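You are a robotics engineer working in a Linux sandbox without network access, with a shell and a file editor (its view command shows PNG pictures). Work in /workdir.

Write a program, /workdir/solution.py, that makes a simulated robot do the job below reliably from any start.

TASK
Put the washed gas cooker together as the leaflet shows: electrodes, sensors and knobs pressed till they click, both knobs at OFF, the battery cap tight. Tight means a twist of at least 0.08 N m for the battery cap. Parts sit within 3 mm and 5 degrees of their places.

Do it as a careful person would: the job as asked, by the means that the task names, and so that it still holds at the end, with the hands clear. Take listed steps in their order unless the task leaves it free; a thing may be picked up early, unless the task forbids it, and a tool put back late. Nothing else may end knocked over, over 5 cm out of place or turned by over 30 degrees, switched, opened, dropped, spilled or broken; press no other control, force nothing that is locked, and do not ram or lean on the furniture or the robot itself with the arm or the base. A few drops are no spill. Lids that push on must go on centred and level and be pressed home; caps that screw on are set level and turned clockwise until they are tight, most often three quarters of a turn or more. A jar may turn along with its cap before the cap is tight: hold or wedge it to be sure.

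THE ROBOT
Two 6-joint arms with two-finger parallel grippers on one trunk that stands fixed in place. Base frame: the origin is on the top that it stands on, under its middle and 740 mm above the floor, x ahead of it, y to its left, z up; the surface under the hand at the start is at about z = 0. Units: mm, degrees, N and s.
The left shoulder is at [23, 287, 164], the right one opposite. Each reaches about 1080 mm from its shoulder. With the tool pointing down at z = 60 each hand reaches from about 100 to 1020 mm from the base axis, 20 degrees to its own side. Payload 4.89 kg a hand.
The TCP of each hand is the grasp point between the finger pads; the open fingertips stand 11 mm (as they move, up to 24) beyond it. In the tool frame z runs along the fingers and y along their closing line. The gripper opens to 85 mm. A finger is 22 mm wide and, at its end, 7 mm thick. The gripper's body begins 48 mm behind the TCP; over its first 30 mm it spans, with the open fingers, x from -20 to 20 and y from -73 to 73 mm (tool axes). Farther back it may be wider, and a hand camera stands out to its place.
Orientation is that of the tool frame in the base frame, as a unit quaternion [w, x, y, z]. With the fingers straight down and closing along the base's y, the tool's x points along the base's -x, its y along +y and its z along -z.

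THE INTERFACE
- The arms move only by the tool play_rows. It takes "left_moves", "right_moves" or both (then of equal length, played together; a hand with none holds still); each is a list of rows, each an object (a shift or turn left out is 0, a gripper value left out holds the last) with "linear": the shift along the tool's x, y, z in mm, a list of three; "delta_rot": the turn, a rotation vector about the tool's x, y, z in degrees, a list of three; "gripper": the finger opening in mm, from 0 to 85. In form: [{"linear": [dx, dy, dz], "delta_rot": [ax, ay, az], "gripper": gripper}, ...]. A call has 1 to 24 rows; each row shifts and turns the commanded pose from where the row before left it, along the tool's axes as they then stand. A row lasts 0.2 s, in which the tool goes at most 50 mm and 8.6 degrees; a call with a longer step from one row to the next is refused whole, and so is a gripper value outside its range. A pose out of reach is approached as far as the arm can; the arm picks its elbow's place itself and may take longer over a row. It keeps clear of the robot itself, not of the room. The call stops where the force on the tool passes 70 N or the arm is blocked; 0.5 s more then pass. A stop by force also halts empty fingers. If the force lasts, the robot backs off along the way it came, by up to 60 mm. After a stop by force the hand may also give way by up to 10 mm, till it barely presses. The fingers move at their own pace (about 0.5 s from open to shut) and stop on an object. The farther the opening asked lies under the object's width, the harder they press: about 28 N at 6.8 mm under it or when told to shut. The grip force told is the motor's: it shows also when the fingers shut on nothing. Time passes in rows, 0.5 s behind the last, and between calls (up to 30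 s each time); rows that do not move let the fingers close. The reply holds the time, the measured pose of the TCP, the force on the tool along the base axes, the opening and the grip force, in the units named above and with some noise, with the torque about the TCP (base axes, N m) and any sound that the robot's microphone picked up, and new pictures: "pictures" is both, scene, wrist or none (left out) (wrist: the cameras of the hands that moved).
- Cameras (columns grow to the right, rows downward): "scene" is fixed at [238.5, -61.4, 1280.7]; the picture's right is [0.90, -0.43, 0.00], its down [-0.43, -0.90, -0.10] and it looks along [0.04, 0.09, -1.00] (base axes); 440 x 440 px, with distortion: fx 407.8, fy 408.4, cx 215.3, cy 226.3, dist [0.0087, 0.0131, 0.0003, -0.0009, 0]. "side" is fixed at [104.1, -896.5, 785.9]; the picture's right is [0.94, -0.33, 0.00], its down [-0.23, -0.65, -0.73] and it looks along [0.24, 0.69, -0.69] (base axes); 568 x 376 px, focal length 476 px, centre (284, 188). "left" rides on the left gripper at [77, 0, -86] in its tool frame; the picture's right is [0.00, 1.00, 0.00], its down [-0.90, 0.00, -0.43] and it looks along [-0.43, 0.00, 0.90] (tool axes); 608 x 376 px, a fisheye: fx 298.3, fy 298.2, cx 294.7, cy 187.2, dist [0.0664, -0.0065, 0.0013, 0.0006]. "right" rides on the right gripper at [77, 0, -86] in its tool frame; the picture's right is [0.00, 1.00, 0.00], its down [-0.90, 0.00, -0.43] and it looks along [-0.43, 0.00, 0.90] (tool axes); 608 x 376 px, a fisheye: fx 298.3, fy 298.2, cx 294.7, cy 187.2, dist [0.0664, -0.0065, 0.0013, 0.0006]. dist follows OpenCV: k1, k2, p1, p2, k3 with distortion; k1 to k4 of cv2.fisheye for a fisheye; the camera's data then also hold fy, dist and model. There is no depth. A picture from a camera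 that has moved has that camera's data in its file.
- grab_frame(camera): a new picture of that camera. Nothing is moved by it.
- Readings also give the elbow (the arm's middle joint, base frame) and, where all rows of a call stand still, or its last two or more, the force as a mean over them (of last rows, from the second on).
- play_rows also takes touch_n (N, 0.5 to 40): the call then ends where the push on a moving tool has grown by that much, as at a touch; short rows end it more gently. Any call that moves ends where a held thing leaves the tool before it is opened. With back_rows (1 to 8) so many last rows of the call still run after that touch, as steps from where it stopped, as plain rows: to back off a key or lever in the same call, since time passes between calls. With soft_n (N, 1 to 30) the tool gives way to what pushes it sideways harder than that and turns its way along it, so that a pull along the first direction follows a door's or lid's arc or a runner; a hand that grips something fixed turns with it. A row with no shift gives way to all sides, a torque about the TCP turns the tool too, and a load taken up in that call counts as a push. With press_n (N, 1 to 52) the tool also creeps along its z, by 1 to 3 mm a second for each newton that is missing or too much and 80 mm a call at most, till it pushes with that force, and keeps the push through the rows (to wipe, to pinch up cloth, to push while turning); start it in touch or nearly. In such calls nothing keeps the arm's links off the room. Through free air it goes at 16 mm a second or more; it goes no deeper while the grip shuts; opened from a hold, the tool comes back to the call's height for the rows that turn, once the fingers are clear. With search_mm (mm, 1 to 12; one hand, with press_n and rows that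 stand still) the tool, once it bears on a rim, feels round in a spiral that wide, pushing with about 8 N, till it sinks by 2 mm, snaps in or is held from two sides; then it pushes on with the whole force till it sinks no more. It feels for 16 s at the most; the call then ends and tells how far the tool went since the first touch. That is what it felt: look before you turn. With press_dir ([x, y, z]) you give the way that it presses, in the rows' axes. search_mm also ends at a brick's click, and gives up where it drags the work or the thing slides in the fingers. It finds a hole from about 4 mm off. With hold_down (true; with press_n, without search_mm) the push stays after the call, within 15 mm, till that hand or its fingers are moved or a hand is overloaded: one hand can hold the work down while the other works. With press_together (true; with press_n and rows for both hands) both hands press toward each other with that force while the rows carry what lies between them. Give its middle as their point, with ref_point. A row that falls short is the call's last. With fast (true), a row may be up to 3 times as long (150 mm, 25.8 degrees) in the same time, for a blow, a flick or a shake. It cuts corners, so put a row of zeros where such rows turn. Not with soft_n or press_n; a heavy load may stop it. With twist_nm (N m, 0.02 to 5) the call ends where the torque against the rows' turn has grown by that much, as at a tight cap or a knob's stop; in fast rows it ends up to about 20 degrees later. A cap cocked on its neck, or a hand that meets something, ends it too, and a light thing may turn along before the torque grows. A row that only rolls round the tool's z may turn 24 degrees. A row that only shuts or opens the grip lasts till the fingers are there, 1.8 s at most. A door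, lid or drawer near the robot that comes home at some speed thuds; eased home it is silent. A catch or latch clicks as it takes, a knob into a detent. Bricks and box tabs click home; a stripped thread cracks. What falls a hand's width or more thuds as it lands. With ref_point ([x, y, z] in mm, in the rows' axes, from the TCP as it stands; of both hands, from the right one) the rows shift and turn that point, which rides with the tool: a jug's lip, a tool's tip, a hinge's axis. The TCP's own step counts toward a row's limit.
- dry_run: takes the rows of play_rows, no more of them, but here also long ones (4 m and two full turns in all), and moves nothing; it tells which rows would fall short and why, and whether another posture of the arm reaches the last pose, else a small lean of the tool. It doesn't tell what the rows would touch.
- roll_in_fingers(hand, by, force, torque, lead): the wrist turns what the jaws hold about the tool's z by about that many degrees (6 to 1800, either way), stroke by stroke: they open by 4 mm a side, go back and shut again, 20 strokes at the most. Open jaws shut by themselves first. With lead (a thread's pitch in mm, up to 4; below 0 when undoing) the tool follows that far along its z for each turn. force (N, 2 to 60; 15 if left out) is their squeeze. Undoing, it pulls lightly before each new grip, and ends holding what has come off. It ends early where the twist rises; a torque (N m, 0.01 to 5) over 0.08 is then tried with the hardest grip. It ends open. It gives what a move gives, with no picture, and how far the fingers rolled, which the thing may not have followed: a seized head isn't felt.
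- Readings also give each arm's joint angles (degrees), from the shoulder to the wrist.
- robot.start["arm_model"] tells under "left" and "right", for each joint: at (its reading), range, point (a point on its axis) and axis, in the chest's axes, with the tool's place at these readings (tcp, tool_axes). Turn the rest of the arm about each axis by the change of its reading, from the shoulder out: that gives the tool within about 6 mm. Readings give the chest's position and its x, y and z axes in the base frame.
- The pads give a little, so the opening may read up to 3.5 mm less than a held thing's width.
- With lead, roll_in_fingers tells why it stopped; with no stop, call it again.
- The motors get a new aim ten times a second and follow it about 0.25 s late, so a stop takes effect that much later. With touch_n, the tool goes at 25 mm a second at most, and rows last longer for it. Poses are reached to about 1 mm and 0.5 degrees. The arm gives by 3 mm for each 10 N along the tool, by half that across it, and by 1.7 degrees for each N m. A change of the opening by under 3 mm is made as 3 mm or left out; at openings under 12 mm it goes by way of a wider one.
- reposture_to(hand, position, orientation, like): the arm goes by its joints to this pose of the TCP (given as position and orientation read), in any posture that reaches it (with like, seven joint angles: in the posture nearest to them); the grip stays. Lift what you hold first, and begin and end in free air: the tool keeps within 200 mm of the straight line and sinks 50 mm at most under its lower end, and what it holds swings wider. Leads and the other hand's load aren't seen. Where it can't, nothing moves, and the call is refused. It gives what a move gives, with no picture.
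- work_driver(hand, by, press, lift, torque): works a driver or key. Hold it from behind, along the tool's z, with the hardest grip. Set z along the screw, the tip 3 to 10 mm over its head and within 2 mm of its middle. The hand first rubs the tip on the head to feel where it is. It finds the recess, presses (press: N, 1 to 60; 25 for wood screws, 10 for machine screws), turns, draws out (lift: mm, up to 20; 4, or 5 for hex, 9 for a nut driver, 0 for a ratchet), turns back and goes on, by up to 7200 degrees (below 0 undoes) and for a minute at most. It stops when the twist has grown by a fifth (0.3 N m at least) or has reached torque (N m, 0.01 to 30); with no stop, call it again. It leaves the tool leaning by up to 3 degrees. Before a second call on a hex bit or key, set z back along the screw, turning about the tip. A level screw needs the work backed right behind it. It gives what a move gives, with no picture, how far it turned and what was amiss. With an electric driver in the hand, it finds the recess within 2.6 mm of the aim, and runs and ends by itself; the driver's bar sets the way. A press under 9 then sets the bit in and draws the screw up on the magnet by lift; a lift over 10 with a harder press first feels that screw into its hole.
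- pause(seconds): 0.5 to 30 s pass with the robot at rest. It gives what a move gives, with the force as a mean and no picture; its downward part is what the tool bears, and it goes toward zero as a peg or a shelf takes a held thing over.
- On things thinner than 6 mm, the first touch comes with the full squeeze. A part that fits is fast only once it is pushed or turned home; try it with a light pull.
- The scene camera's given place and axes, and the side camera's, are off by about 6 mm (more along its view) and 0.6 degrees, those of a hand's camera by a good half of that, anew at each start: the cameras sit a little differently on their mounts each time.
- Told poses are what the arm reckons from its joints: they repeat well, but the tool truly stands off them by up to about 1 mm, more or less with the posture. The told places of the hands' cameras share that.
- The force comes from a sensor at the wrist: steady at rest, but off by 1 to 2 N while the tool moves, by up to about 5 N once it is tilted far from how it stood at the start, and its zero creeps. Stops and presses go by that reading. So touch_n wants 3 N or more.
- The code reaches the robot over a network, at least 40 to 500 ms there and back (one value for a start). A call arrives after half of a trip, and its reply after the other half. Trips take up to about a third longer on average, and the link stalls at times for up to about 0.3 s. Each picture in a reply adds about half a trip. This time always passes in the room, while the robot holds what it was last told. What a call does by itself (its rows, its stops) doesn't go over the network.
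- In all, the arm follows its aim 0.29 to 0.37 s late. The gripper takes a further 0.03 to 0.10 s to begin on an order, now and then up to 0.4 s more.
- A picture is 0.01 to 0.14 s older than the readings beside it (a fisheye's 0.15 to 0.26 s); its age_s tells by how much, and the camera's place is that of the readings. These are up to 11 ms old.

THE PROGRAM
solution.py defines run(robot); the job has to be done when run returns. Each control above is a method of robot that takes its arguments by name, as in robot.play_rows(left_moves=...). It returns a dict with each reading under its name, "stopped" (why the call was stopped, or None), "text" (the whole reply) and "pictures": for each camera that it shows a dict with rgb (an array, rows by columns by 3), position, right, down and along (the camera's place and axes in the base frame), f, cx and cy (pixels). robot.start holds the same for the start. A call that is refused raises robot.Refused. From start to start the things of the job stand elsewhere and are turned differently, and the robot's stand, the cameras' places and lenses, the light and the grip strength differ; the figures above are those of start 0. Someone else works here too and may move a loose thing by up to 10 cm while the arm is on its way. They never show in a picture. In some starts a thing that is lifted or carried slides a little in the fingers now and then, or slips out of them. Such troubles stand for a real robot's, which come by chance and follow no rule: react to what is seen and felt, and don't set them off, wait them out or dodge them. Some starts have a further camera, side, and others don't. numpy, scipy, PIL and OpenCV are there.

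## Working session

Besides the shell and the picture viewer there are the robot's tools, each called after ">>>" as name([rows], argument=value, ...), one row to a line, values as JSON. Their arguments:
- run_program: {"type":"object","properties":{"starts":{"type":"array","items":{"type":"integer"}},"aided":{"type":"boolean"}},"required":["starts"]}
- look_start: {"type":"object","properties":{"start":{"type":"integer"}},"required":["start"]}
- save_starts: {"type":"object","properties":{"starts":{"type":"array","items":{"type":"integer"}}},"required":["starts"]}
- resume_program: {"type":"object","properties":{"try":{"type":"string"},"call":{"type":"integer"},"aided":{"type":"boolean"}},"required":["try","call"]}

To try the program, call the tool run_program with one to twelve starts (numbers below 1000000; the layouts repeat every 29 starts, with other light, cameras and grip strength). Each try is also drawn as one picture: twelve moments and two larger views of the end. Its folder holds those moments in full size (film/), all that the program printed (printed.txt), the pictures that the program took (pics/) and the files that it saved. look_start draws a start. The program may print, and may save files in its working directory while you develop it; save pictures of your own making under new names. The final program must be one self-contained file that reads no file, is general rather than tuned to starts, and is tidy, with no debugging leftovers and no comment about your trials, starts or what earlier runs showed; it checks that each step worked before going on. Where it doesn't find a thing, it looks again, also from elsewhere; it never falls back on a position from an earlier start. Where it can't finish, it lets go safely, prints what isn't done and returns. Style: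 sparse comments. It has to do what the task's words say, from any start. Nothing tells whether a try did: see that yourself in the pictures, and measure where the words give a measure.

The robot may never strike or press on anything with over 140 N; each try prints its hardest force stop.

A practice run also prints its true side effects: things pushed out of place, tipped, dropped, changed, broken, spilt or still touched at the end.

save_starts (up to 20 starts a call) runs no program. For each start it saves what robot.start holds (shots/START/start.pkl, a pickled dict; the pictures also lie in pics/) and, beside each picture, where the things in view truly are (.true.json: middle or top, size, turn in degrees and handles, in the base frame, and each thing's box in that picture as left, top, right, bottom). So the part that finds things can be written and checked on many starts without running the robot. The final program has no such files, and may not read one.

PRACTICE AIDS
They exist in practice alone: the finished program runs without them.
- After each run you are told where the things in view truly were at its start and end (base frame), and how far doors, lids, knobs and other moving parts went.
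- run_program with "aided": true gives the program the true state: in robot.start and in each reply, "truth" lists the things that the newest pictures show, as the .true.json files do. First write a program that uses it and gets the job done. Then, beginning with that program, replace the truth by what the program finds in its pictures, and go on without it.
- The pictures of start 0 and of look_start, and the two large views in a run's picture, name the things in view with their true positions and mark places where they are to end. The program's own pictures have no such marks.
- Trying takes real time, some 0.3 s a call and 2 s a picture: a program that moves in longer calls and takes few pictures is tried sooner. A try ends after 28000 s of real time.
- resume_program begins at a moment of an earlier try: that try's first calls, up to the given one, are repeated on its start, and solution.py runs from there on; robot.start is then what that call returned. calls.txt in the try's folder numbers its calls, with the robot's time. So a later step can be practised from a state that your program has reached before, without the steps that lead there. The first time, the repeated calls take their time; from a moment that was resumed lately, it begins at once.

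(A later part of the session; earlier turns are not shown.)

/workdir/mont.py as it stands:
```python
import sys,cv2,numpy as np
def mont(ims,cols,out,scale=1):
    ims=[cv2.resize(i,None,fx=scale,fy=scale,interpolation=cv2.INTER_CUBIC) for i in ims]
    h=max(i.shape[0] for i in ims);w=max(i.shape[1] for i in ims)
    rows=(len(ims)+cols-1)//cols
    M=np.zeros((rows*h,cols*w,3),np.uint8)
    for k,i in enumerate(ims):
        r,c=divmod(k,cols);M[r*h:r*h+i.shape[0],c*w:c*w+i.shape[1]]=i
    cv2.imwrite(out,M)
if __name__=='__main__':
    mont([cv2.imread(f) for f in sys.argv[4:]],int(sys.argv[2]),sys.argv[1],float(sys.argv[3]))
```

```bash
cd /workdir && cat dev/t39.py && cat dev/load.py && cat dev/spy.py
```

```text
import sys; sys.path.insert(0,'/workdir/dev')
from load import *
# both directions for lying pins: saves the profiles for trying stem measures
out=[]
for run in sorted(glob.glob('/workdir/runs/018_start*'))+['020_start4','020_start6','020_start13','017_start1','017_start2']:
    run=run.split('/')[-1];s=int(run.split('start')[1]);S=states_of(run);n0=S[0][0];b=bench_of(run,S[0][3])
    V=views_of(run,0,n0+60 if s!=13 else 130);tr=[t for t in truth_of(s) if 'sensor' in t['name'] or 'electrode' in t['name']]
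    for t in b.things:
        if t.kind in PINS and t.lying:
            m=[x for x in tr if norm(np.array(x['centre'][:2])-t.middle[:2])<8]
            if not m: continue
            d=wrap(heading_of(t.pose[:3,2])-m[0]['yaw'])
            vs=[v for v in V if v.n<=n0 or (s==13 and t.middle[0]>240 and t.middle[1]>250)]
            for v in best_views(t,vs,3 if s!=13 else 8):
                pair=[]
                for T in(t.pose,t.pose@t.kind.reversal):
                    mid=shift(*t.middle);x,met,_=fit([v],t.kind.edges,lambda x:mid@upright(x[0],x[1],0,x[2])@inverse(mid)@T,np.zeros(3),(3,3,8),(4,3,2,1.5))
                    T=mid@upright(x[0],x[1],0,x[2])@inverse(mid)@T
                    spots=np.array([[(0,y,z) for y in np.arange(-6,6.1,.75)] for z in np.arange(-3,12,.8)])
                    pair.append((met,sample(v.rgb,v.project(apply(T,spots))),norm((apply(T,Z*16.5)-m[0]['centre'])[:2])))
                out.append((run,t.kind.name,t.middle.round(),d,norm(v.eye-t.middle),pair))
            print(run,t.kind.name,t.middle.round(),round(d),[round(p[2],1) for p in pair])
pickle.dump(out,open('/tmp/stems.pk','wb'))
import glob,pickle,json,sys,os,cv2,numpy as np
sys.path.insert(0,'/workdir')
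from mont import mont
for _f in sorted(glob.glob('/workdir/src/*.py')): exec(compile(open(_f).read(),_f,'exec'))
def pk(f): return pickle.load(open(f,'rb'))
def bgr(a): return np.ascontiguousarray(a[...,::-1])
def tool_of(rd,h):
    M=np.eye(4);M[:3,:3]=Rotation.from_quat(np.roll(rd[h+'_orientation'],-1)).as_matrix();M[:3,3]=rd[h+'_position'];return M
def oldview(l,mount=np.zeros(6)):
    v=View(l[2],mount,tool_of(l[3],l[1]));v.hide_fingers(l[3][l[1]+'_width']);return v
def overlay(v,T,E,scale=3,half=None,centre=None,g=0.8,mask=False):
    uv=v.project(apply(T,E[:,:3]))
    im=v.rgb.copy()
    if mask: im[v.free==0]=im[v.free==0]*.6+[0,0,90]
    c=np.round(uv.mean(0) if centre is None else v.project(np.array(centre,float))).astype(int)
    if half:
        hx,hy=half if isinstance(half,tuple) else (half,half)
        im=cv2.copyMakeBorder(im,400,400,400,400,0);c=np.clip(c,0,[607,375]);im=im[c[1]+400-hy:c[1]+400+hy,c[0]+400-hx:c[0]+400+hx];uv=uv-c+[hx,hy]
    im=(255*(im/max(1,im.max()))**g).astype(np.uint8)
    im=cv2.resize(bgr(im),None,fx=scale,fy=scale,interpolation=cv2.INTER_CUBIC)
    for p in uv: cv2.circle(im,tuple(np.round(((p+.5)*scale-.5)*8).astype(int).clip(-30000,30000)),8,(0,255,0),-1,cv2.LINE_AA,3)
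    return cv2.rotate(im,cv2.ROTATE_180)
def freefit(views,model,P,names,spans=(5,3,2,1.5,1.5,1.5),mount=None):
    # model(P,eye_world)->world edges ; fit the named dims
    x=np.array([P[n] for n in names],float)
    def px(x):
        Q=dict(P);Q.update(zip(names,x));out=[]
        for v in views:
            if mount: v.remount(np.array([Q[mount+str(i)] for i in range(6)]))
            out.append(model(Q,v.eye))
        return out
    for span in spans:
        sh=px(x);f=[seek_edges(v,s[:,:3],s[:,3:],span) for v,s in zip(views,sh)]
        uv,n,off,w0,seen=(np.concatenate(a) for a in zip(*f))
        J=[]
        for d in np.eye(len(x))*.02:
            s2=px(x+d);J.append(((np.vstack([v.project(s[:,:3]) for v,s in zip(views,s2)])-uv)*n).sum(1)/.02)
        J=np.clip(np.array(J).T,-30,30);st=np.zeros(len(x))
        for sc in (1,.5,.3,.3):
            w=w0/(1+((off-J@st)/(sc*span))**2)**2
            st=np.linalg.solve(J.T*w@J+np.eye(len(x))*.3,J.T*w@off)
        x=x+st
    px(x);P.update(zip(names,x));r=off-J@st
    print('met',round((w0*(abs(r)<1)).sum()/seen.sum(),2),'rms',round(np.sqrt((w*r*r).sum()/w.sum()),2),' '.join(f'{n}={P[n]:.2f}' for n in names))
def place(T,E): return np.hstack([apply(T,E[:,:3]),E[:,3:]@T[:3,:3].T])
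def circ(r,z,c=(0,0),n=40): return circle(r,z,c,n)
def cont(rims,eye,c=(0,0),n=40,hole=False):
    circles=np.array([circle(r,z,c,n) for r,z in rims]);sight=circles[...,:3]-eye
    reach=(sight/-sight[...,2:]*np.cross(circles[...,3:],Z)).sum(-1)
    return circles[np.argmin(reach,0) if hole else np.argmax(reach,0),np.arange(n)]
def seg(a,b,n): 
    a,b=np.array(a,float),np.array(b,float);return np.hstack([a+np.outer((np.arange(n)+.5)/n,b-a),np.tile((b-a)/norm(b-a),(n,1))])
def readlog(run):
    f=open(sorted(glob.glob(f'/workdir/runs/{run}*/log.pkl'),key=len)[0],'rb');out=[]
    while True:
        try: out.append(pickle.load(f))
        except Exception: return out
class FakeRobot:
    def __init__(s,start): s.start=start
def logviews(L,mounts=None):
    rdg=dict(L[0][2]);fr=FakeRobot(L[0][2]);H={s:Hand(fr,s,rdg) for s in('left','right')};H['left'].other,H['right'].other=H['right'],H['left']
    out=[]
    for n,(name,kw,r,tag) in enumerate(L):
        H['left'].note(r)
        for c in r.get('pictures',{}):
            if c in H:
                if mounts: H[c].mount=mounts[c]
                v=H[c].view(r);v.side=c;v.n=n;v.tag=tag;v.width=H[c].width;out.append(v)
    return out
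def unproj(v,uv,z):
    from scipy.optimize import least_squares
    g=v.eye+v.pose[:3,2]*(z-v.eye[2])/v.pose[2,2]
    return least_squares(lambda p:v.project(np.array([*p,z]))-uv,g[:2]).x
def why(job,hand,T,w,thing,landing=True):
    q=hand.arm.joints(T)
    if q is None: return 'no ik'
    room=job.room(hand,thing,True);tb=hand_balls(w);near,far,hb=hand.arm.balls(q,tb)
    c=[room.clearance(hb[:,i:i+1],landing)[0] for i in range(len(tb))];i=int(np.argmin(c))
    links=np.concatenate([near,far],1);links[...,3]+=8
    own=np.concatenate([near[:,:8],hand.arm.column[None]],1)
    return f'q={q.round()} hand {c[i]:.1f} ball {tb[i].round()} at {hb[0,i,:3].round(1)} links {room.clearance(links)[0]:.0f} own {ball_gap(hb,own)[0]-22:.0f} {ball_gap(far[:,5:],own)[0]-20:.0f} {ball_gap(hb[:,1:4],far[:,:9])[0]-12:.0f}'
def truth_of(s):
    out={}
    for f in sorted(glob.glob(f'/workdir/shots/{s%29}/**/*.true.json',recursive=True)):
        d=json.load(open(f));d=d if isinstance(d,list) else d.get('things',d)
        for t in d: out[(t['name'],tuple(t['centre']))]=t
    return list(out.values())
def true_cooker(s):
    t=[t for t in truth_of(s) if 'cooker' in t['name']][0]
    return upright(*t['centre'][:2],61.4,wrap(t['yaw']+90,180))@shift(x=-7.7)
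def startviews(st):
    rdg=dict(st);fr=FakeRobot(st);H={s:Hand(fr,s,rdg) for s in('left','right')};H['left'].other,H['right'].other=H['right'],H['left']
    vs=[H[s].view(st) for s in H]
    for c in('scene','side'):
        if c in st['pictures']:
            v=View(st['pictures'][c]);v.hide_balls(np.vstack([h.balls() for h in H.values()]+[MAST]));vs.append(v)
    return vs
def survey_data(run):
    d=glob.glob(f'/workdir/runs/{run}')[0];L=readlog(run);st=pk(d+'/state.pkl')
    V=logviews(L,{s:st[s][1] for s in st});C=[st[s][0] for s in st][-1]
    return [v for v in V if v.n>0],C
def data(s):
    C,D=pk(f'/workdir/data/{s}.pkl');V=[]
    for d in D:
        v=View.__new__(View);v.__dict__.update(d);v.rgb=v.rgb.astype(np.float32);V.append(v)
    return C,V
def datasets(): return sorted(int(os.path.basename(f)[:-4]) for f in glob.glob('/workdir/data/*.pkl'))
KINDS={k.name:k for k in {s.kind for s in seats()}}
def kind_of(n): return KINDS.get({'ignition battery':'battery','white spark electrode':'spark electrode','copper flame sensor':'flame sensor'}.get(n,n))
def mosaic(C,V,pitch=1.0,low=None,high=None,z=3):
    ch=Chart(low or (0,C[1,3]-620),high or (780,C[1,3]+620),pitch);best=np.zeros(ch.xy.shape[:2]);im=np.zeros(best.shape+(3,))
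    for v in V:
        v=v.without(apply(C,BODY));rgb,free=ch.picture(v,z);q=free*1000./norm(ch.points(5)-v.eye);q[q<1000/520]=0
        m=q>best;im[m]=rgb[m];best[m]=q[m]
    return ch,bgr(im.astype(np.uint8))
def offline_bench(s,C):
    b=Bench(FakeRobot(pk(f'/workdir/shots/{s%29}/start.pkl')));b.cooker=C
    for h in b.hands: h.calibrated=True
    return b
import re
def textof(run):
    d=glob.glob(f'/workdir/runs/{run}')[0];return open(d+'/debug.txt' if os.path.exists(d+'/debug.txt') else d+'/printed.txt').read()
def mounts_of(run):
    M={'left':np.zeros(6),'right':np.zeros(6)}
    for l in textof(run).split('\n'):
        if l.startswith('calibrated'): M[l.split()[1]]=np.array(re.findall(r'\[([^\]]*)\]',l)[1].split(),float)
    return M
def grid(ims,n,f='/tmp/a.png'):
    ims=list(ims)
    while len(ims)%n: ims.append(ims[0]*0)
    cv2.imwrite(f,np.vstack([np.hstack(ims[i:i+n]) for i in range(0,len(ims),n)]))
def label(im,t): cv2.putText(im,t,(5,18),0,.55,(0,255,0),2);return im
KINDS['rack']=RACK
def bench_from_log(run):
    tx=textof(run).split('\n');s=int(run.split('start')[1]);C=true_cooker(s);b=offline_bench(s,C)
    for l in tx:
        if l.startswith('=='): break
        if l.startswith('  found'):
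            k=KINDS[l[8:l.index('[')].strip()];m=np.array(re.findall(r'\[([^\]]*)\]',l)[0].split(),float);a=float(l.split(']')[1].split()[0])
            T=upright(*m,a)@shift(-k.shape.height/2)@LYING if isinstance(k,Rod) and m[2]<15 else upright(*m[:2],round(m[2]-k.shape.height/2)*(isinstance(k,Rod)),a)
            b.add(Thing(k,T))
    return b
def why(b,hand,T,w,thing,landing=True):
    q=hand.arm.joints(T)
    if q is None: return 'no ik'
    room=b.room(hand,thing,True);tb=hand_balls(w);near,far,hb=hand.arm.balls(q,tb)
    c=[room.clearance(hb[:,i:i+1],landing)[0] if tb[i,3]>0 or i%4==0 else 99 for i in range(len(tb))];i=int(np.argmin(c))
    links=np.concatenate([near,far],1);links[:,2:,3]+=8;links[:,:4,2]+=90
    own=np.concatenate([near[:,:8],hand.arm.column[None]],1)
    return f'q={q.round()} hand {c[i]:.1f} ball {tb[i].round()} at {hb[0,i,:3].round(1)} links {room.clearance(links)[0]:.0f} own {ball_gap(hb,own)[0]-22:.0f} {ball_gap(far[:,5:],own)[0]-20:.0f} {ball_gap(hb[:,1:4],far[:,:9])[0]-12:.0f}'
def best_why(b,thing,holds,poses,n=3):
    for hand in b.hands:
        room=b.room(hand,thing,True);rows=[]
        for h in holds:
            for P in poses:
                q=hand.arm.joints(P@h.pose)
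                if q is not None: rows.append((arm_clearance(hand.arm,q[None],np.vstack([hand_balls(h.width),hand_balls(h.opening)[4:]]),room,True)[0],h,P))
        for c,h,P in sorted(rows,key=lambda r:-r[0])[:n]: print('  ',hand.side,round(c,1),'cost',round(h.cost,1),why(b,hand,P@h.pose,h.opening,thing))
def states_of(run):
    f=open(glob.glob(f'/workdir/runs/{run}')[0]+'/states.pkl','rb');out=[]
    while True:
        try: out.append(pickle.load(f))
        except Exception: return out
def recalibrate(run,L=None):
    # mounts for logs, with the present camera model
    d=glob.glob(f'/workdir/runs/{run}')[0]
    if os.path.exists(d+'/mounts.pkl'): return pk(d+'/mounts.pkl')
    V=[v for v in logviews(L or readlog(run)) if v.n>0];C=states_of(run)[0][3]['cooker'];M={}
    for s in('left','right'):
        vs=[v for v in V if v.side==s][:3]
        def prepare(x):
            for v in vs: v.remount(x[4:])
        x,met,seen=fit(vs,cooker_edges,lambda x:C@upright(*x[:4]),np.zeros(10),(5,5,.4,2,3,3,4,.4,.4,.4),(10,8,6,4,3,2,2,1.5),prepare)
        M[s]=x[4:];print(s,x.round(2),round(met,2))
    pickle.dump(M,open(d+'/mounts.pkl','wb'));return M
def hold_from_log(kind,line,lying):
    cost=float(line.split(']')[1].split()[0]);rv=np.array(re.findall(r'\[([^\]]*)\]',line)[1].split(),float)
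    z=frame(rotvec=rv)[:3,:3]
    hs=kind.holds(Thing(kind,LYING if lying else shift()))
    hs=[h for h in hs if abs(h.cost-cost)<.06]
    return hs[0] if lying else min(hs,key=lambda h:norm(h.pose[2,:3]-z[2]))
def inhand_views(run):
    L=readlog(run);V={v.n:v for v in logviews(L,recalibrate(run,L))};tx=textof(run).split('\n');out=[]
    for l in tx:
        if l.startswith('=='): n0=int(l.split('#')[1].split()[0]);kind=KINDS[' '.join(l.split('#')[0].split()[2:-1])];first=True
        if l.startswith('  plan'): pl=l
        if l.startswith('  in hand') and first:
            first=False;m=np.array(re.findall(r'\[([^\]]*)\]',pl)[0].split(),float)
            h=hold_from_log(kind,pl,isinstance(kind,Rod) and m[2]<12)
            v=V[sorted(k for k in V if k>n0 and abs(V[k].width-h.width)<2.5)[0]];out.append((kind,h,v))
    return out
def bench_at(run,k=-1):
    n,t,i,st=states_of(run)[k];L0=pickle.load(open(glob.glob(f'/workdir/runs/{run}')[0]+'/log.pkl','rb'))
    b=Bench(FakeRobot(L0[2]));b.cooker,b.span=st['cooker'],st['span']
    b.things=[Thing(KINDS[a],*r) for a,*r in st['things']]
    for s,j in zip(b.seats,st['seats']): s.thing=None if j is None else b.things[j]
    for h,r in zip(b.hands,st['hands']): h.mount,h.calibrated=r[:2]
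    return b,b.seats[i]
def hunts_of(run):
    f=open(glob.glob(f'/workdir/runs/{run}')[0]+'/hunts.pkl','rb');out=[]
    while True:
        try: out.append(pickle.load(f))
        except Exception: return out
def bench_of(run,st):
    L0=pickle.load(open(glob.glob(f'/workdir/runs/{run}')[0]+'/log.pkl','rb'))
    b=Bench(FakeRobot(L0[2]));b.cooker,b.span=st['cooker'],st['span']
    b.things=[Thing(KINDS[a],*r) for a,*r in st['things']]
    for s,j in zip(b.seats,st['seats']): s.thing=None if j is None else b.things[j]
    for h,r in zip(b.hands,st['hands']): h.mount,h.calibrated=r[:2]
    return b
def views_of(run,n0=0,n1=10**6):
    st=states_of(run)[0][3];M={s:h[0] for s,h in zip(('left','right'),st['hands'])}
    f=open(glob.glob(f'/workdir/runs/{run}')[0]+'/log.pkl','rb');L=[]
    while len(L)<=n1:
        try: e=pickle.load(f)
        except Exception: break
        if 0<len(L)<n0: e[2]['pictures']={}
        L.append(e)
    return [v for v in logviews(L,M) if v.n>=max(n0,1)]
def crop(v,p,half=(80,60),scale=2,text=''):
    return label(overlay(v,frame(p),np.zeros((1,3)),scale,half),text or str(v.n))
def show(ims,n):
    if os.path.exists('/tmp/a.png'): os.remove('/tmp/a.png')
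    grid(ims,n)


import pickle as _pk, time as _time, builtins as _bi, os as _os, traceback as _tb
_dbg = None
def print(*a, **k):
    global _dbg
    if _dbg is None: _dbg = open('debug.txt', 'w')
    _bi.print(*a, **k, file=_dbg, flush=True)
np.set_printoptions(suppress=True, linewidth=200)
DROP = 0
CAP = 2300
def _state(job):
    b = job.bench
    return dict(cooker=b.cooker, span=b.span, things=[(t.kind.name, t.pose, t.score, t.seated, t.doubted, t.fast, t.pushed) for t in b.things],
                seats=[b.things.index(s.thing) if s.thing else None for s in b.seats],
                hands=[(h.mount, h.calibrated, h.aim, h.first_pose, b.things.index(h.held) if h.held else None, h.in_hand) for h in b.hands])
class _TimeUp(Exception): pass
class Spy:
    def __init__(s,robot):
        global _dbg
        _dbg = None
        s._r=robot;s.start=robot.start;s.Refused=robot.Refused;s.n=0;s.f=open('log.pkl','wb');s.g=open('states.pkl','wb');s.h=open('hunts.pkl','wb');s.t=0
        _pk.dump(('start',{},robot.start,''),s.f);s.tag='';s.t0=_time.time();s.retries=0;s.drops=0;s.skipped=[];s.real=0;s.here=0
        s.rng=np.random.default_rng(int(abs(sum(robot.start['left_position']))*10+robot.start['pictures']['left']['rgb'].sum()))
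    def attach(s,job):
        s.job=job;fill=job.fill;assemble=job.assemble
        def safe():
            try: assemble()
            except _TimeUp: _bi.print('TIME UP at',s.tag)
            except Trouble: raise
            except Exception: _bi.print(_tb.format_exc()[-900:])
        job.assemble=safe
        if not DROP: return
        def lenient(seat):
            i=job.bench.seats.index(seat);s.here=0
            if any(j in s.skipped for j in {8:[6],9:[7],10:[6,8],11:[7,9],17:[14],18:[15],19:[16]}.get(i,[])): return s.skipped.append(i)
            try: fill(seat)
            except Trouble as e: print('SKIP',e);s.skipped.append(i);job.tracker.fruitless=0
        job.fill=lenient
        def everywhere(kind): job.tracker.fruitless=2
        job.tracker.search_everywhere=everywhere
    def mark(s,job,seat,attempt):
        i=job.bench.seats.index(seat);s.tag=f'{i} {seat.kind.name}'
        if not any(t.kind is seat.kind and t.sits_at(job.bench.cooker@seat.pose) for t in job.bench.loose):
            print('==',s.tag,attempt,'#',s.n,s.t);s.retries+=attempt>0
            _pk.dump((s.n,s.t,i,_state(job)),s.g);s.g.flush()
        if s.t>CAP: raise _TimeUp
        if DROP and attempt>11: raise Trouble('too many')
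    def note_hunt(s,tr,what,kind,spot,count):
        print('  hunt',what,kind.name,np.round(spot),count,'#',s.n,'cpu',round(_time.process_time()))
        _pk.dump((s.n,what,kind.name,spot,count,_state(s.job)),s.h);s.h.flush()
    def finish(s,job):
        print('END',s.n,s.t,round(_time.time()-s.t0),round(_time.process_time()))
        _bi.print('seated',sum(bool(x.thing) for x in job.bench.seats),'retries',s.retries,'drops',s.real,s.drops,'skipped',s.skipped)
    def raw(s,name,kw):
        s.n+=1
        r=getattr(s._r,name)(**kw)
        _pk.dump((name,kw,r,s.tag),s.f);s.f.flush();s.t=r.get('time_s',s.t);s.last=r
        extra={k:v for k,v in r.items() if not k.startswith(('left_','right_','chest','text','pictures','time','stopped','truth','head pan','every row','stops so far')) and 'joints allow' not in k}
        if r['stopped'] or extra: print('   #%d'%s.n,name,{k:v for k,v in kw.items() if 'moves' not in k},str(r['stopped'])[:110],extra or '')
        return r
    def __getattr__(s,name):
        def call(**kw):
            h=next((h for h in s.job.bench.hands if h.held and h.side+'_moves' in kw),None)
            if DROP and h and s.here<2 and not h.lost and not {'touch_n','press_n'}&set(kw) and len(kw[h.side+'_moves'])>=7 and s.rng.uniform()<DROP/(1+2*s.here):
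                rows=[dict(r) for r in kw[h.side+'_moves']];k=s.rng.integers(2,len(rows));rows[k]['gripper']=float(min(85,h.width+12));s.drops+=1;s.here+=1
                print('  INJECT row',k,'of',len(rows))
                s.raw(name,{h.side+'_moves':rows[:k+2]})
                r=dict(s.raw(name,{h.side+'_moves':[{'gripper':0}]}));r['stopped']='the held thing left the tool'
                return r
            r=s.raw(name,kw);s.real+='left the tool' in str(r['stopped'])
            return r
        return call
```

```bash
cd /workdir && cat src/a_geom.py src/c_view.py src/g_bench.py
```

```text
"""Puts the washed gas cooker together, step by step as its leaflet shows. Units: mm, degrees, N."""
import copy
import itertools
from contextlib import suppress
from dataclasses import dataclass, replace

import cv2
import numpy as np
from scipy.optimize import linear_sum_assignment
from scipy.spatial.transform import Rotation

X, Y, Z = np.eye(3)


class Trouble(Exception):
    """A step did not work out."""


# ---------------------------------------------------------------- frames

def frame(position=(0, 0, 0), rotvec=(0, 0, 0)):
    T = np.eye(4)
    T[:3, :3] = cv2.Rodrigues(np.radians(np.asarray(rotvec, float)))[0]
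    T[:3, 3] = position
    return T


def shift(x=0, y=0, z=0):
    return frame((x, y, z))


def turn(axis, angle):
    return frame(rotvec=axis * angle)


def upright(x, y, z=0, yaw=0):
    return frame((x, y, z), Z * yaw)


def inverse(T):
    out = np.eye(4)
    out[:3, :3] = T[:3, :3].T
    out[:3, 3] = -T[:3, :3].T @ T[:3, 3]
    return out


def apply(T, points):
    return np.asarray(points, float) @ T[:3, :3].T + T[:3, 3]


def rotvec_of(T):
    return Rotation.from_matrix(T[:3, :3]).as_rotvec(degrees=True)


def heading_of(vector):
    return np.degrees(np.arctan2(vector[1], vector[0]))


def tilt_of(T):
    return np.degrees(np.arccos(np.clip(T[2, 2], -1, 1)))


def wrap(angle, period=360):
    return (angle + period / 2) % period - period / 2


def norm(v, axis=-1):
    return np.linalg.norm(v, axis=axis)


def gap(A, B):
    """Distance and angle between two poses."""
    D = inverse(A) @ B
    return norm(D[:3, 3]), norm(rotvec_of(D))


def between(A, B, share, turn_share=None):
    D = inverse(A) @ B
    return A @ frame(D[:3, 3] * share, rotvec_of(D) * (share if turn_share is None else turn_share))


def line(A, B, step, angle=6):
    far, turned = gap(A, B)
    n = int(max(1, np.ceil(far / step), np.ceil(turned / angle)))
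    return [between(A, B, (i + 1) / n) for i in range(n)]


def compass(angles):
    a = np.radians(np.asarray(angles, float))
    return np.stack([np.cos(a), np.sin(a), 0 * a], -1)


DOWN = turn(Y, 180)


# ---------------------------------------------------------------- pictures

def sample(image, uv):
    flat = np.asarray(uv, np.float32).reshape(-1, 1, 2) if np.ndim(uv) != 3 else uv.astype(np.float32)
    return cv2.remap(image, flat, None, cv2.INTER_LINEAR).reshape(np.shape(uv)[:-1] + image.shape[2:])


def hue_of(rgb):
    """Redness and yellowness as log ratios: shadows hardly change them."""
    logs = np.log(rgb + 10)
    return logs[..., :2] - logs[..., 1:]


class View:
    """A picture with its camera. The mount is a small correction of the camera's told pose."""

    def __init__(self, picture, tool=None):
        self.rgb = picture['rgb'].astype(np.float32)
        self.told = np.eye(4)
        self.told[:3] = np.column_stack([picture[k] for k in ('right', 'down', 'along', 'position')])
        self.focal = np.array([picture['f'], picture.get('fy', picture['f'])])
        self.centre = np.array([picture['cx'], picture['cy']])
        self.fisheye = picture.get('model') == 'fisheye'
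        self.dist = np.array(picture.get('dist', np.zeros(5)), float)
        self.tool = tool
        self.free = np.zeros(self.rgb.shape[:2], np.uint8)
        self.free[4:-4, 4:-4] = 1
        self.remount(np.zeros(6))

    def remount(self, mount):
        self.pose = self.told @ frame(mount[:3], mount[3:])
        self.eye = self.pose[:3, 3]

    def project(self, points):
        x, y, z = np.moveaxis((points - self.eye) @ self.pose[:3, :3], -1, 0)
        k, r = self.dist, np.hypot(x, y) + 1e-9
        angle = np.minimum(np.arctan2(r, z), 1.4 if self.fisheye else 1.1)
        if self.fisheye:
            s = angle * np.polyval([*k[::-1], 1], angle ** 2) / r
            a, b = x * s, y * s
        else:
            a, b, r2 = x * np.tan(angle) / r, y * np.tan(angle) / r, np.tan(angle) ** 2
            s = np.polyval([k[4], k[1], k[0], 1], r2)
            a, b = (a * s + 2 * k[2] * a * b + k[3] * (r2 + 2 * a * a),
                    b * s + 2 * k[3] * a * b + k[2] * (r2 + 2 * b * b))
        return np.stack([a, b], -1) * self.focal + self.centre

    def shows(self, points):
        return sample(self.free * np.float32(1), self.project(points)) > 0.99

    def hide_balls(self, balls):
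        for ball, uv in zip(balls, self.project(balls[:, :3])):
            v = ball[:3] - self.eye
            if v @ self.pose[:3, 2] > 0 and norm(v) > 1.3 * ball[3]:
                a = np.cross(v, self.pose[:3, 1] + 1e-3)
                rim = compass(np.arange(0, 360, 30))[:, :2] @ [a / norm(a), np.cross(v, a) / norm(v) / norm(a)]
                self.hide(ball[:3] + rim * ball[3] * 1.08)

    def hide(self, points):
        cv2.fillConvexPoly(self.free, cv2.convexHull(self.project(points).round().astype(np.int32)), 0)

    def without(self, *pieces):
        view = copy.copy(self)
        view.free = self.free.copy()
        for points in pieces:
            view.hide(points)
        return view

    def hide_fingers(self, width):
        tip, half = fingertip(width), width / 2
        for s in (-1, 1):
            pad = [(x, y, z) for x in (-12, 12) for y in (half - 1, half + 8.5) for z in (tip + 1, tip - 38)]
            back = [(x, y, z) for x in (-8, 8) for y in (half + 6, half + 16) for z in (tip - 5, tip - 38)]
            links = [(x, y, z) for x in (-21, 21) for y, z in (
                (half - 1, tip - 37), (half + 36, tip - 37), (78, -62), (60, -90), (2, -90), (2, -55))]
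            for corners in (pad, back, links):
                self.hide(apply(self.tool, np.array(corners) * [1, s, 1]))


# ---------------------------------------------------------------- fitting shapes to the edges in pictures

def circle(radius, z, centre=(0, 0), count=None):
    """Edge points with their tangents, as rows of six."""
    out = compass(np.linspace(0, 360, count or int(np.clip(radius * 3, 20, 96)), endpoint=False))
    return np.hstack([out * radius + [*centre, z], np.cross(Z, out)])


def segment(a, b, pitch=3.0):
    a, b = np.array(a, float), np.array(b, float)
    n = int(max(2, norm(b - a) / pitch))
    return np.hstack([a + np.outer((np.arange(n) + 0.5) / n, b - a), np.tile((b - a) / norm(b - a), (n, 1))])


def moved(T, edges):
    return np.hstack([apply(T, edges[:, :3]), edges[:, 3:] @ T[:3, :3].T])


class Shape:
    """A solid of revolution about z, given by its profile of (radius, z), counter-clockwise."""

    def __init__(self, *profile):
        self.profile = p = np.array(profile, float)
        self.radius, self.height = p.max(0)
        self.bore = p[:, 0].min()
        grid = np.stack(np.meshgrid(np.arange(0, self.radius + 1, 0.25), np.arange(-1, self.height + 1, 0.25)), -1)
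        outline = np.vstack([p, p[::-1] * [-1, 1]] if self.bore == 0 else [p]).astype(np.float32)
        self.solid = np.array([[cv2.pointPolygonTest(outline, tuple(q), True) > 0.15 for q in row] for row in grid])
        before, after = p - np.roll(p, 1, 0), np.roll(p, -1, 0) - p
        convex = (before[:, 0] * after[:, 1] > before[:, 1] * after[:, 0]) & (p[:, 0] > 0)
        self.circles = np.vstack([circle(r, z) for r, z in p[convex]])
        self.corners = np.vstack([circle(r, z, count=4 * int(r / 6 + 2))[:, :3] for r, z in p[convex]])
        self.walls = [(r, z, dr / dz, dz) for (r, z), (dr, dz) in zip(p, after) if dz > 4 and abs(dr) < dz / 8 and r]

    def posts(self, foot):
        steps = [(r, z) for r, z in self.profile if np.all(self.profile >= [r, z], 1).sum() == 1]
        return [(*foot[:2], self.bore * (self.bore > 30), r, foot[2] + z) for r, z in steps]

    def covers(self, points):
        column = np.minimum(np.hypot(points[..., 0], points[..., 1]) * 4 + 0.5, self.solid.shape[1] - 1)
        row = np.clip(points[..., 2] * 4 + 4.5, 0, self.solid.shape[0] - 1)
        return self.solid[row.astype(int), column.astype(int)]

    def in_sight(self, points, eye):
        rays = (eye - points) / norm(eye - points)[:, None]
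        steps = np.arange(1, min(2 * self.radius + self.height, self.height / (abs(rays[:, 2]).min() + 0.01)), 1.2)
        return ~self.covers(points[:, None] + steps[:, None] * rays[:, None]).any(1)

    def edges(self, eye):
        """The rims and flanks that an eye sees."""
        edges, away = [self.circles], np.hypot(*eye[:2])
        for r, z, taper, height in self.walls:
            if away > r + 0.15 * abs(eye[2]):
                half = np.degrees(np.arccos(np.clip((r + taper * (eye[2] - z)) / away, -1, 1)))
                for out in compass(heading_of(eye) + np.array([half, -half])):
                    edges.append(segment(*(out * (r + taper * h) + Z * (z + h) for h in (0.7, height - 0.7)), 1.2))
        edges = np.vstack(edges)
        return edges[self.in_sight(edges[:, :3], eye)]


def seek_edges(view, points, tangents, span):
    """Looks across each expected edge; gives pixel, normal, offset of the edge found, and a weight."""
    uv = view.project(points)
    along = view.project(points + 0.5 * tangents) - uv
    along /= norm(along)[:, None] + 1e-9
    normal = along[:, ::-1] * [1, -1]
    steps = np.arange(-span - 1.5, span + 1.6, 0.5)
    lines = uv[:, None] + steps[:, None] * normal[:, None]
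    profile = sum(sample(view.rgb, lines + t * along[:, None]) for t in (-1, 0, 1)) / 3
    change = profile[:, 4:] - profile[:, :-4]
    level = profile.mean((1, 2))[:, None] + 40
    slope = np.sqrt((change ** 2).mean(-1) + 3 * change.var(-1)) / level
    steps = steps[2:-2]
    peak = (slope[:, 1:-1] >= slope[:, 2:]) & (slope[:, 1:-1] >= slope[:, :-2])
    merit = peak * slope[:, 1:-1] ** 0.7 * np.exp(-0.8 * (steps[1:-1] / span) ** 2)
    i, rows = merit.argmax(1) + 1, np.arange(len(uv))
    a, b, c = slope[rows, i - 1], slope[rows, i], slope[rows, i + 1]
    offset = steps[i] + 0.25 * np.clip((c - a) / (2 * b - a - c + 1e-6), -1, 1)
    seen = sample(view.free * np.float32(1), uv) > 0.99
    seen &= sample(view.free * np.float32(1), uv + offset[:, None] * normal) > 0.99
    return uv, normal, offset, seen * (merit.max(1) > 0) * b ** 2 / (b ** 2 + 0.06 ** 2), seen


def fit(views, edges, pose_of, start, loose, spans=(5, 3, 2, 1.5, 1.5), prepare=None):
    """Fits parameters so that edges(eye), placed at pose_of(x), meet the edges in the pictures.

    Gives the parameters, the share of the visible edges that were met, and the share that was visible."""
    start, loose = np.array(start, float), np.array(loose, float)
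    x = start.copy()

    def pixels(x, shapes):
        if prepare:
            prepare(x)
        return np.vstack([v.project(apply(pose_of(x), s[:, :3])) for v, s in zip(views, shapes)])

    for span in spans:
        T = pose_of(x)
        shapes = [edges(apply(inverse(T), v.eye)) for v in views]
        found = [seek_edges(v, apply(T, s[:, :3]), s[:, 3:] @ T[:3, :3].T, span) for v, s in zip(views, shapes)]
        uv, normal, offset, weight, seen = (np.concatenate(f) for f in zip(*found))
        J = np.stack([((pixels(x + d, shapes) - uv) * normal).sum(1) / 0.05 for d in np.eye(len(x)) * 0.05], 1)
        step, prior = np.zeros(len(x)), (0.7 / loose) ** 2
        for scale in (1, 0.5, 0.3, 0.3):
            w = weight / (1 + ((offset - J @ step) / (scale * span)) ** 2) ** 2
            step = np.linalg.solve(J.T * w @ J + np.diag(prior), J.T * w @ offset + prior * (start - x))
        x = x + step
        pixels(x, shapes)
    met = weight * (np.abs(offset - J @ step) < 1)
    return x, met.sum() / max(seen.sum(), 1), seen.mean()


def refine(views, edges, T, loose, spans=(5, 3, 2, 1.5, 1.5)):
    """Fits a pose; loose tells how far it may be off along and about its own axes."""
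    x, met, seen = fit(views, edges, lambda x: T @ frame(x[:3], x[3:]), np.zeros(6), np.maximum(loose, 1e-3), spans)
    return T @ frame(x[:3], x[3:]), met, seen


# ---------------------------------------------------------------- the table and getting about on it

class Bench:
    """What is known of the table, and the arms that move over it."""

    def __init__(self, robot):
        readings = dict(robot.start)
        self.robot = robot
        self.hands = left, right = [Hand(robot, side, readings) for side in ('left', 'right')]
        left.other, right.other = right, left
        self.cooker = None
        self.things = []
        self.seats = seats()
        self.span = [-565, 628]
        self.rng = np.random.default_rng(0)

    @property
    def loose(self):
        return [t for t in self.things if not t.seated and all(t is not hand.held for hand in self.hands)]

    @property
    def ready_hands(self):
        return [hand for hand in self.hands if hand.calibrated]

    def missing(self):
        kinds = [RACK] + [seat.kind for seat in self.seats]
        for thing in self.things:
            kinds.remove(thing.kind)
        return kinds

    def add(self, thing):
        """The hands keep to the stretch of the table that the parts take up; beyond it are wall and clutter."""
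        self.things.append(thing)
        y, reach = thing.middle[1] - self.cooker[1, 3], thing.kind.shape.radius + 12
        self.span = [min(self.span[0], y - reach), max(self.span[1], y + reach)]

    def move_cooker(self, C):
        self.cooker = C
        for seat in self.seats:
            if seat.thing:
                seat.thing.pose = C @ seat.pose

    def over_cooker(self, points, margin=0):
        local = (points[..., :2] - self.cooker[:2, 3]) @ self.cooker[:2, :2]
        return np.all(np.abs(local) < PLATE[0, :2] + margin, -1)

    def room(self, hand, without=None, other_parked=False, floor=0):
        C, (x, y, top) = self.cooker, self.cooker[:3, 3]
        posts = [post for shape, p in FITTINGS for post in shape.posts(apply(C, p))]
        posts += [post for t in self.things if t is not without for post in t.kind.posts(t.pose)]
        blocks = [block(C, top, (X, PLATE[0]), (Y, PLATE[0]), (-X, PLATE[2]), (-Y, PLATE[2])),
                  block(shift(x + 158, y), 290, ((-0.88, 0, 0.47), 0 * X), (Y, 235 * Y), (-Y, -235 * Y)),
                  block(shift(x + 385), 2000, (-X, 0 * X)),
                  block(shift(y=max(y + self.span[1], 525)), 2000, (-Y, 0 * Y)),
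                  block(shift(y=y + self.span[0]), 140, (Y, 0 * Y), (-X, 200 * X))]
        other = hand.other.balls(PARKED if other_parked else None)
        return Room(np.array(posts), blocks, np.vstack([other + [0, 0, 0, 22], MAST]), floor)

    def reachable(self, hand, poses):
        """The poses that an open hand can take with room to spare, and their joint angles."""
        pairs = [(T, q) for T, q in zip(poses, map(hand.arm.joints, poses)) if q is not None]
        if not pairs:
            return []
        room = self.room(hand, other_parked=True)
        clear = arm_clearance(hand.arm, np.array([q for _, q in pairs]), hand_balls(85), room)
        return list(itertools.compress(pairs, clear > 20))

    def travel(self, hand, goal, grip=None, look=False):
        """Goes to a pose by a way that keeps well above the table."""
        q, room = hand.arm.joints(goal), self.room(hand, hand.held, floor=40)
        balls = np.vstack([hand_balls(max(hand.width, grip or 0)), hand.load])
        stations = None if q is None else plan_path(
            hand.arm, hand.joints, q, lambda Q: arm_clearance(hand.arm, Q, balls, room), self.rng)
        if stations is None:
            raise Trouble(f'the {hand.side} arm finds no way')
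        reply = hand.follow(stations, goal, grip=grip, **(dict(rest=2, pictures='wrist') if look else {}))
        if not reply['stopped'] and 6 < gap(goal, hand.pose)[0] < 15:
            reply = hand.straight(goal, rest=2)
        if gap(goal, hand.pose)[0] > 8:
            raise Trouble(f'the {hand.side} arm was stopped on its way')
        return hand.view(reply) if look else None

    def park(self, hand):
        if not hand.parked:
            self.travel(hand, hand.arm.tool(PARKED))
```

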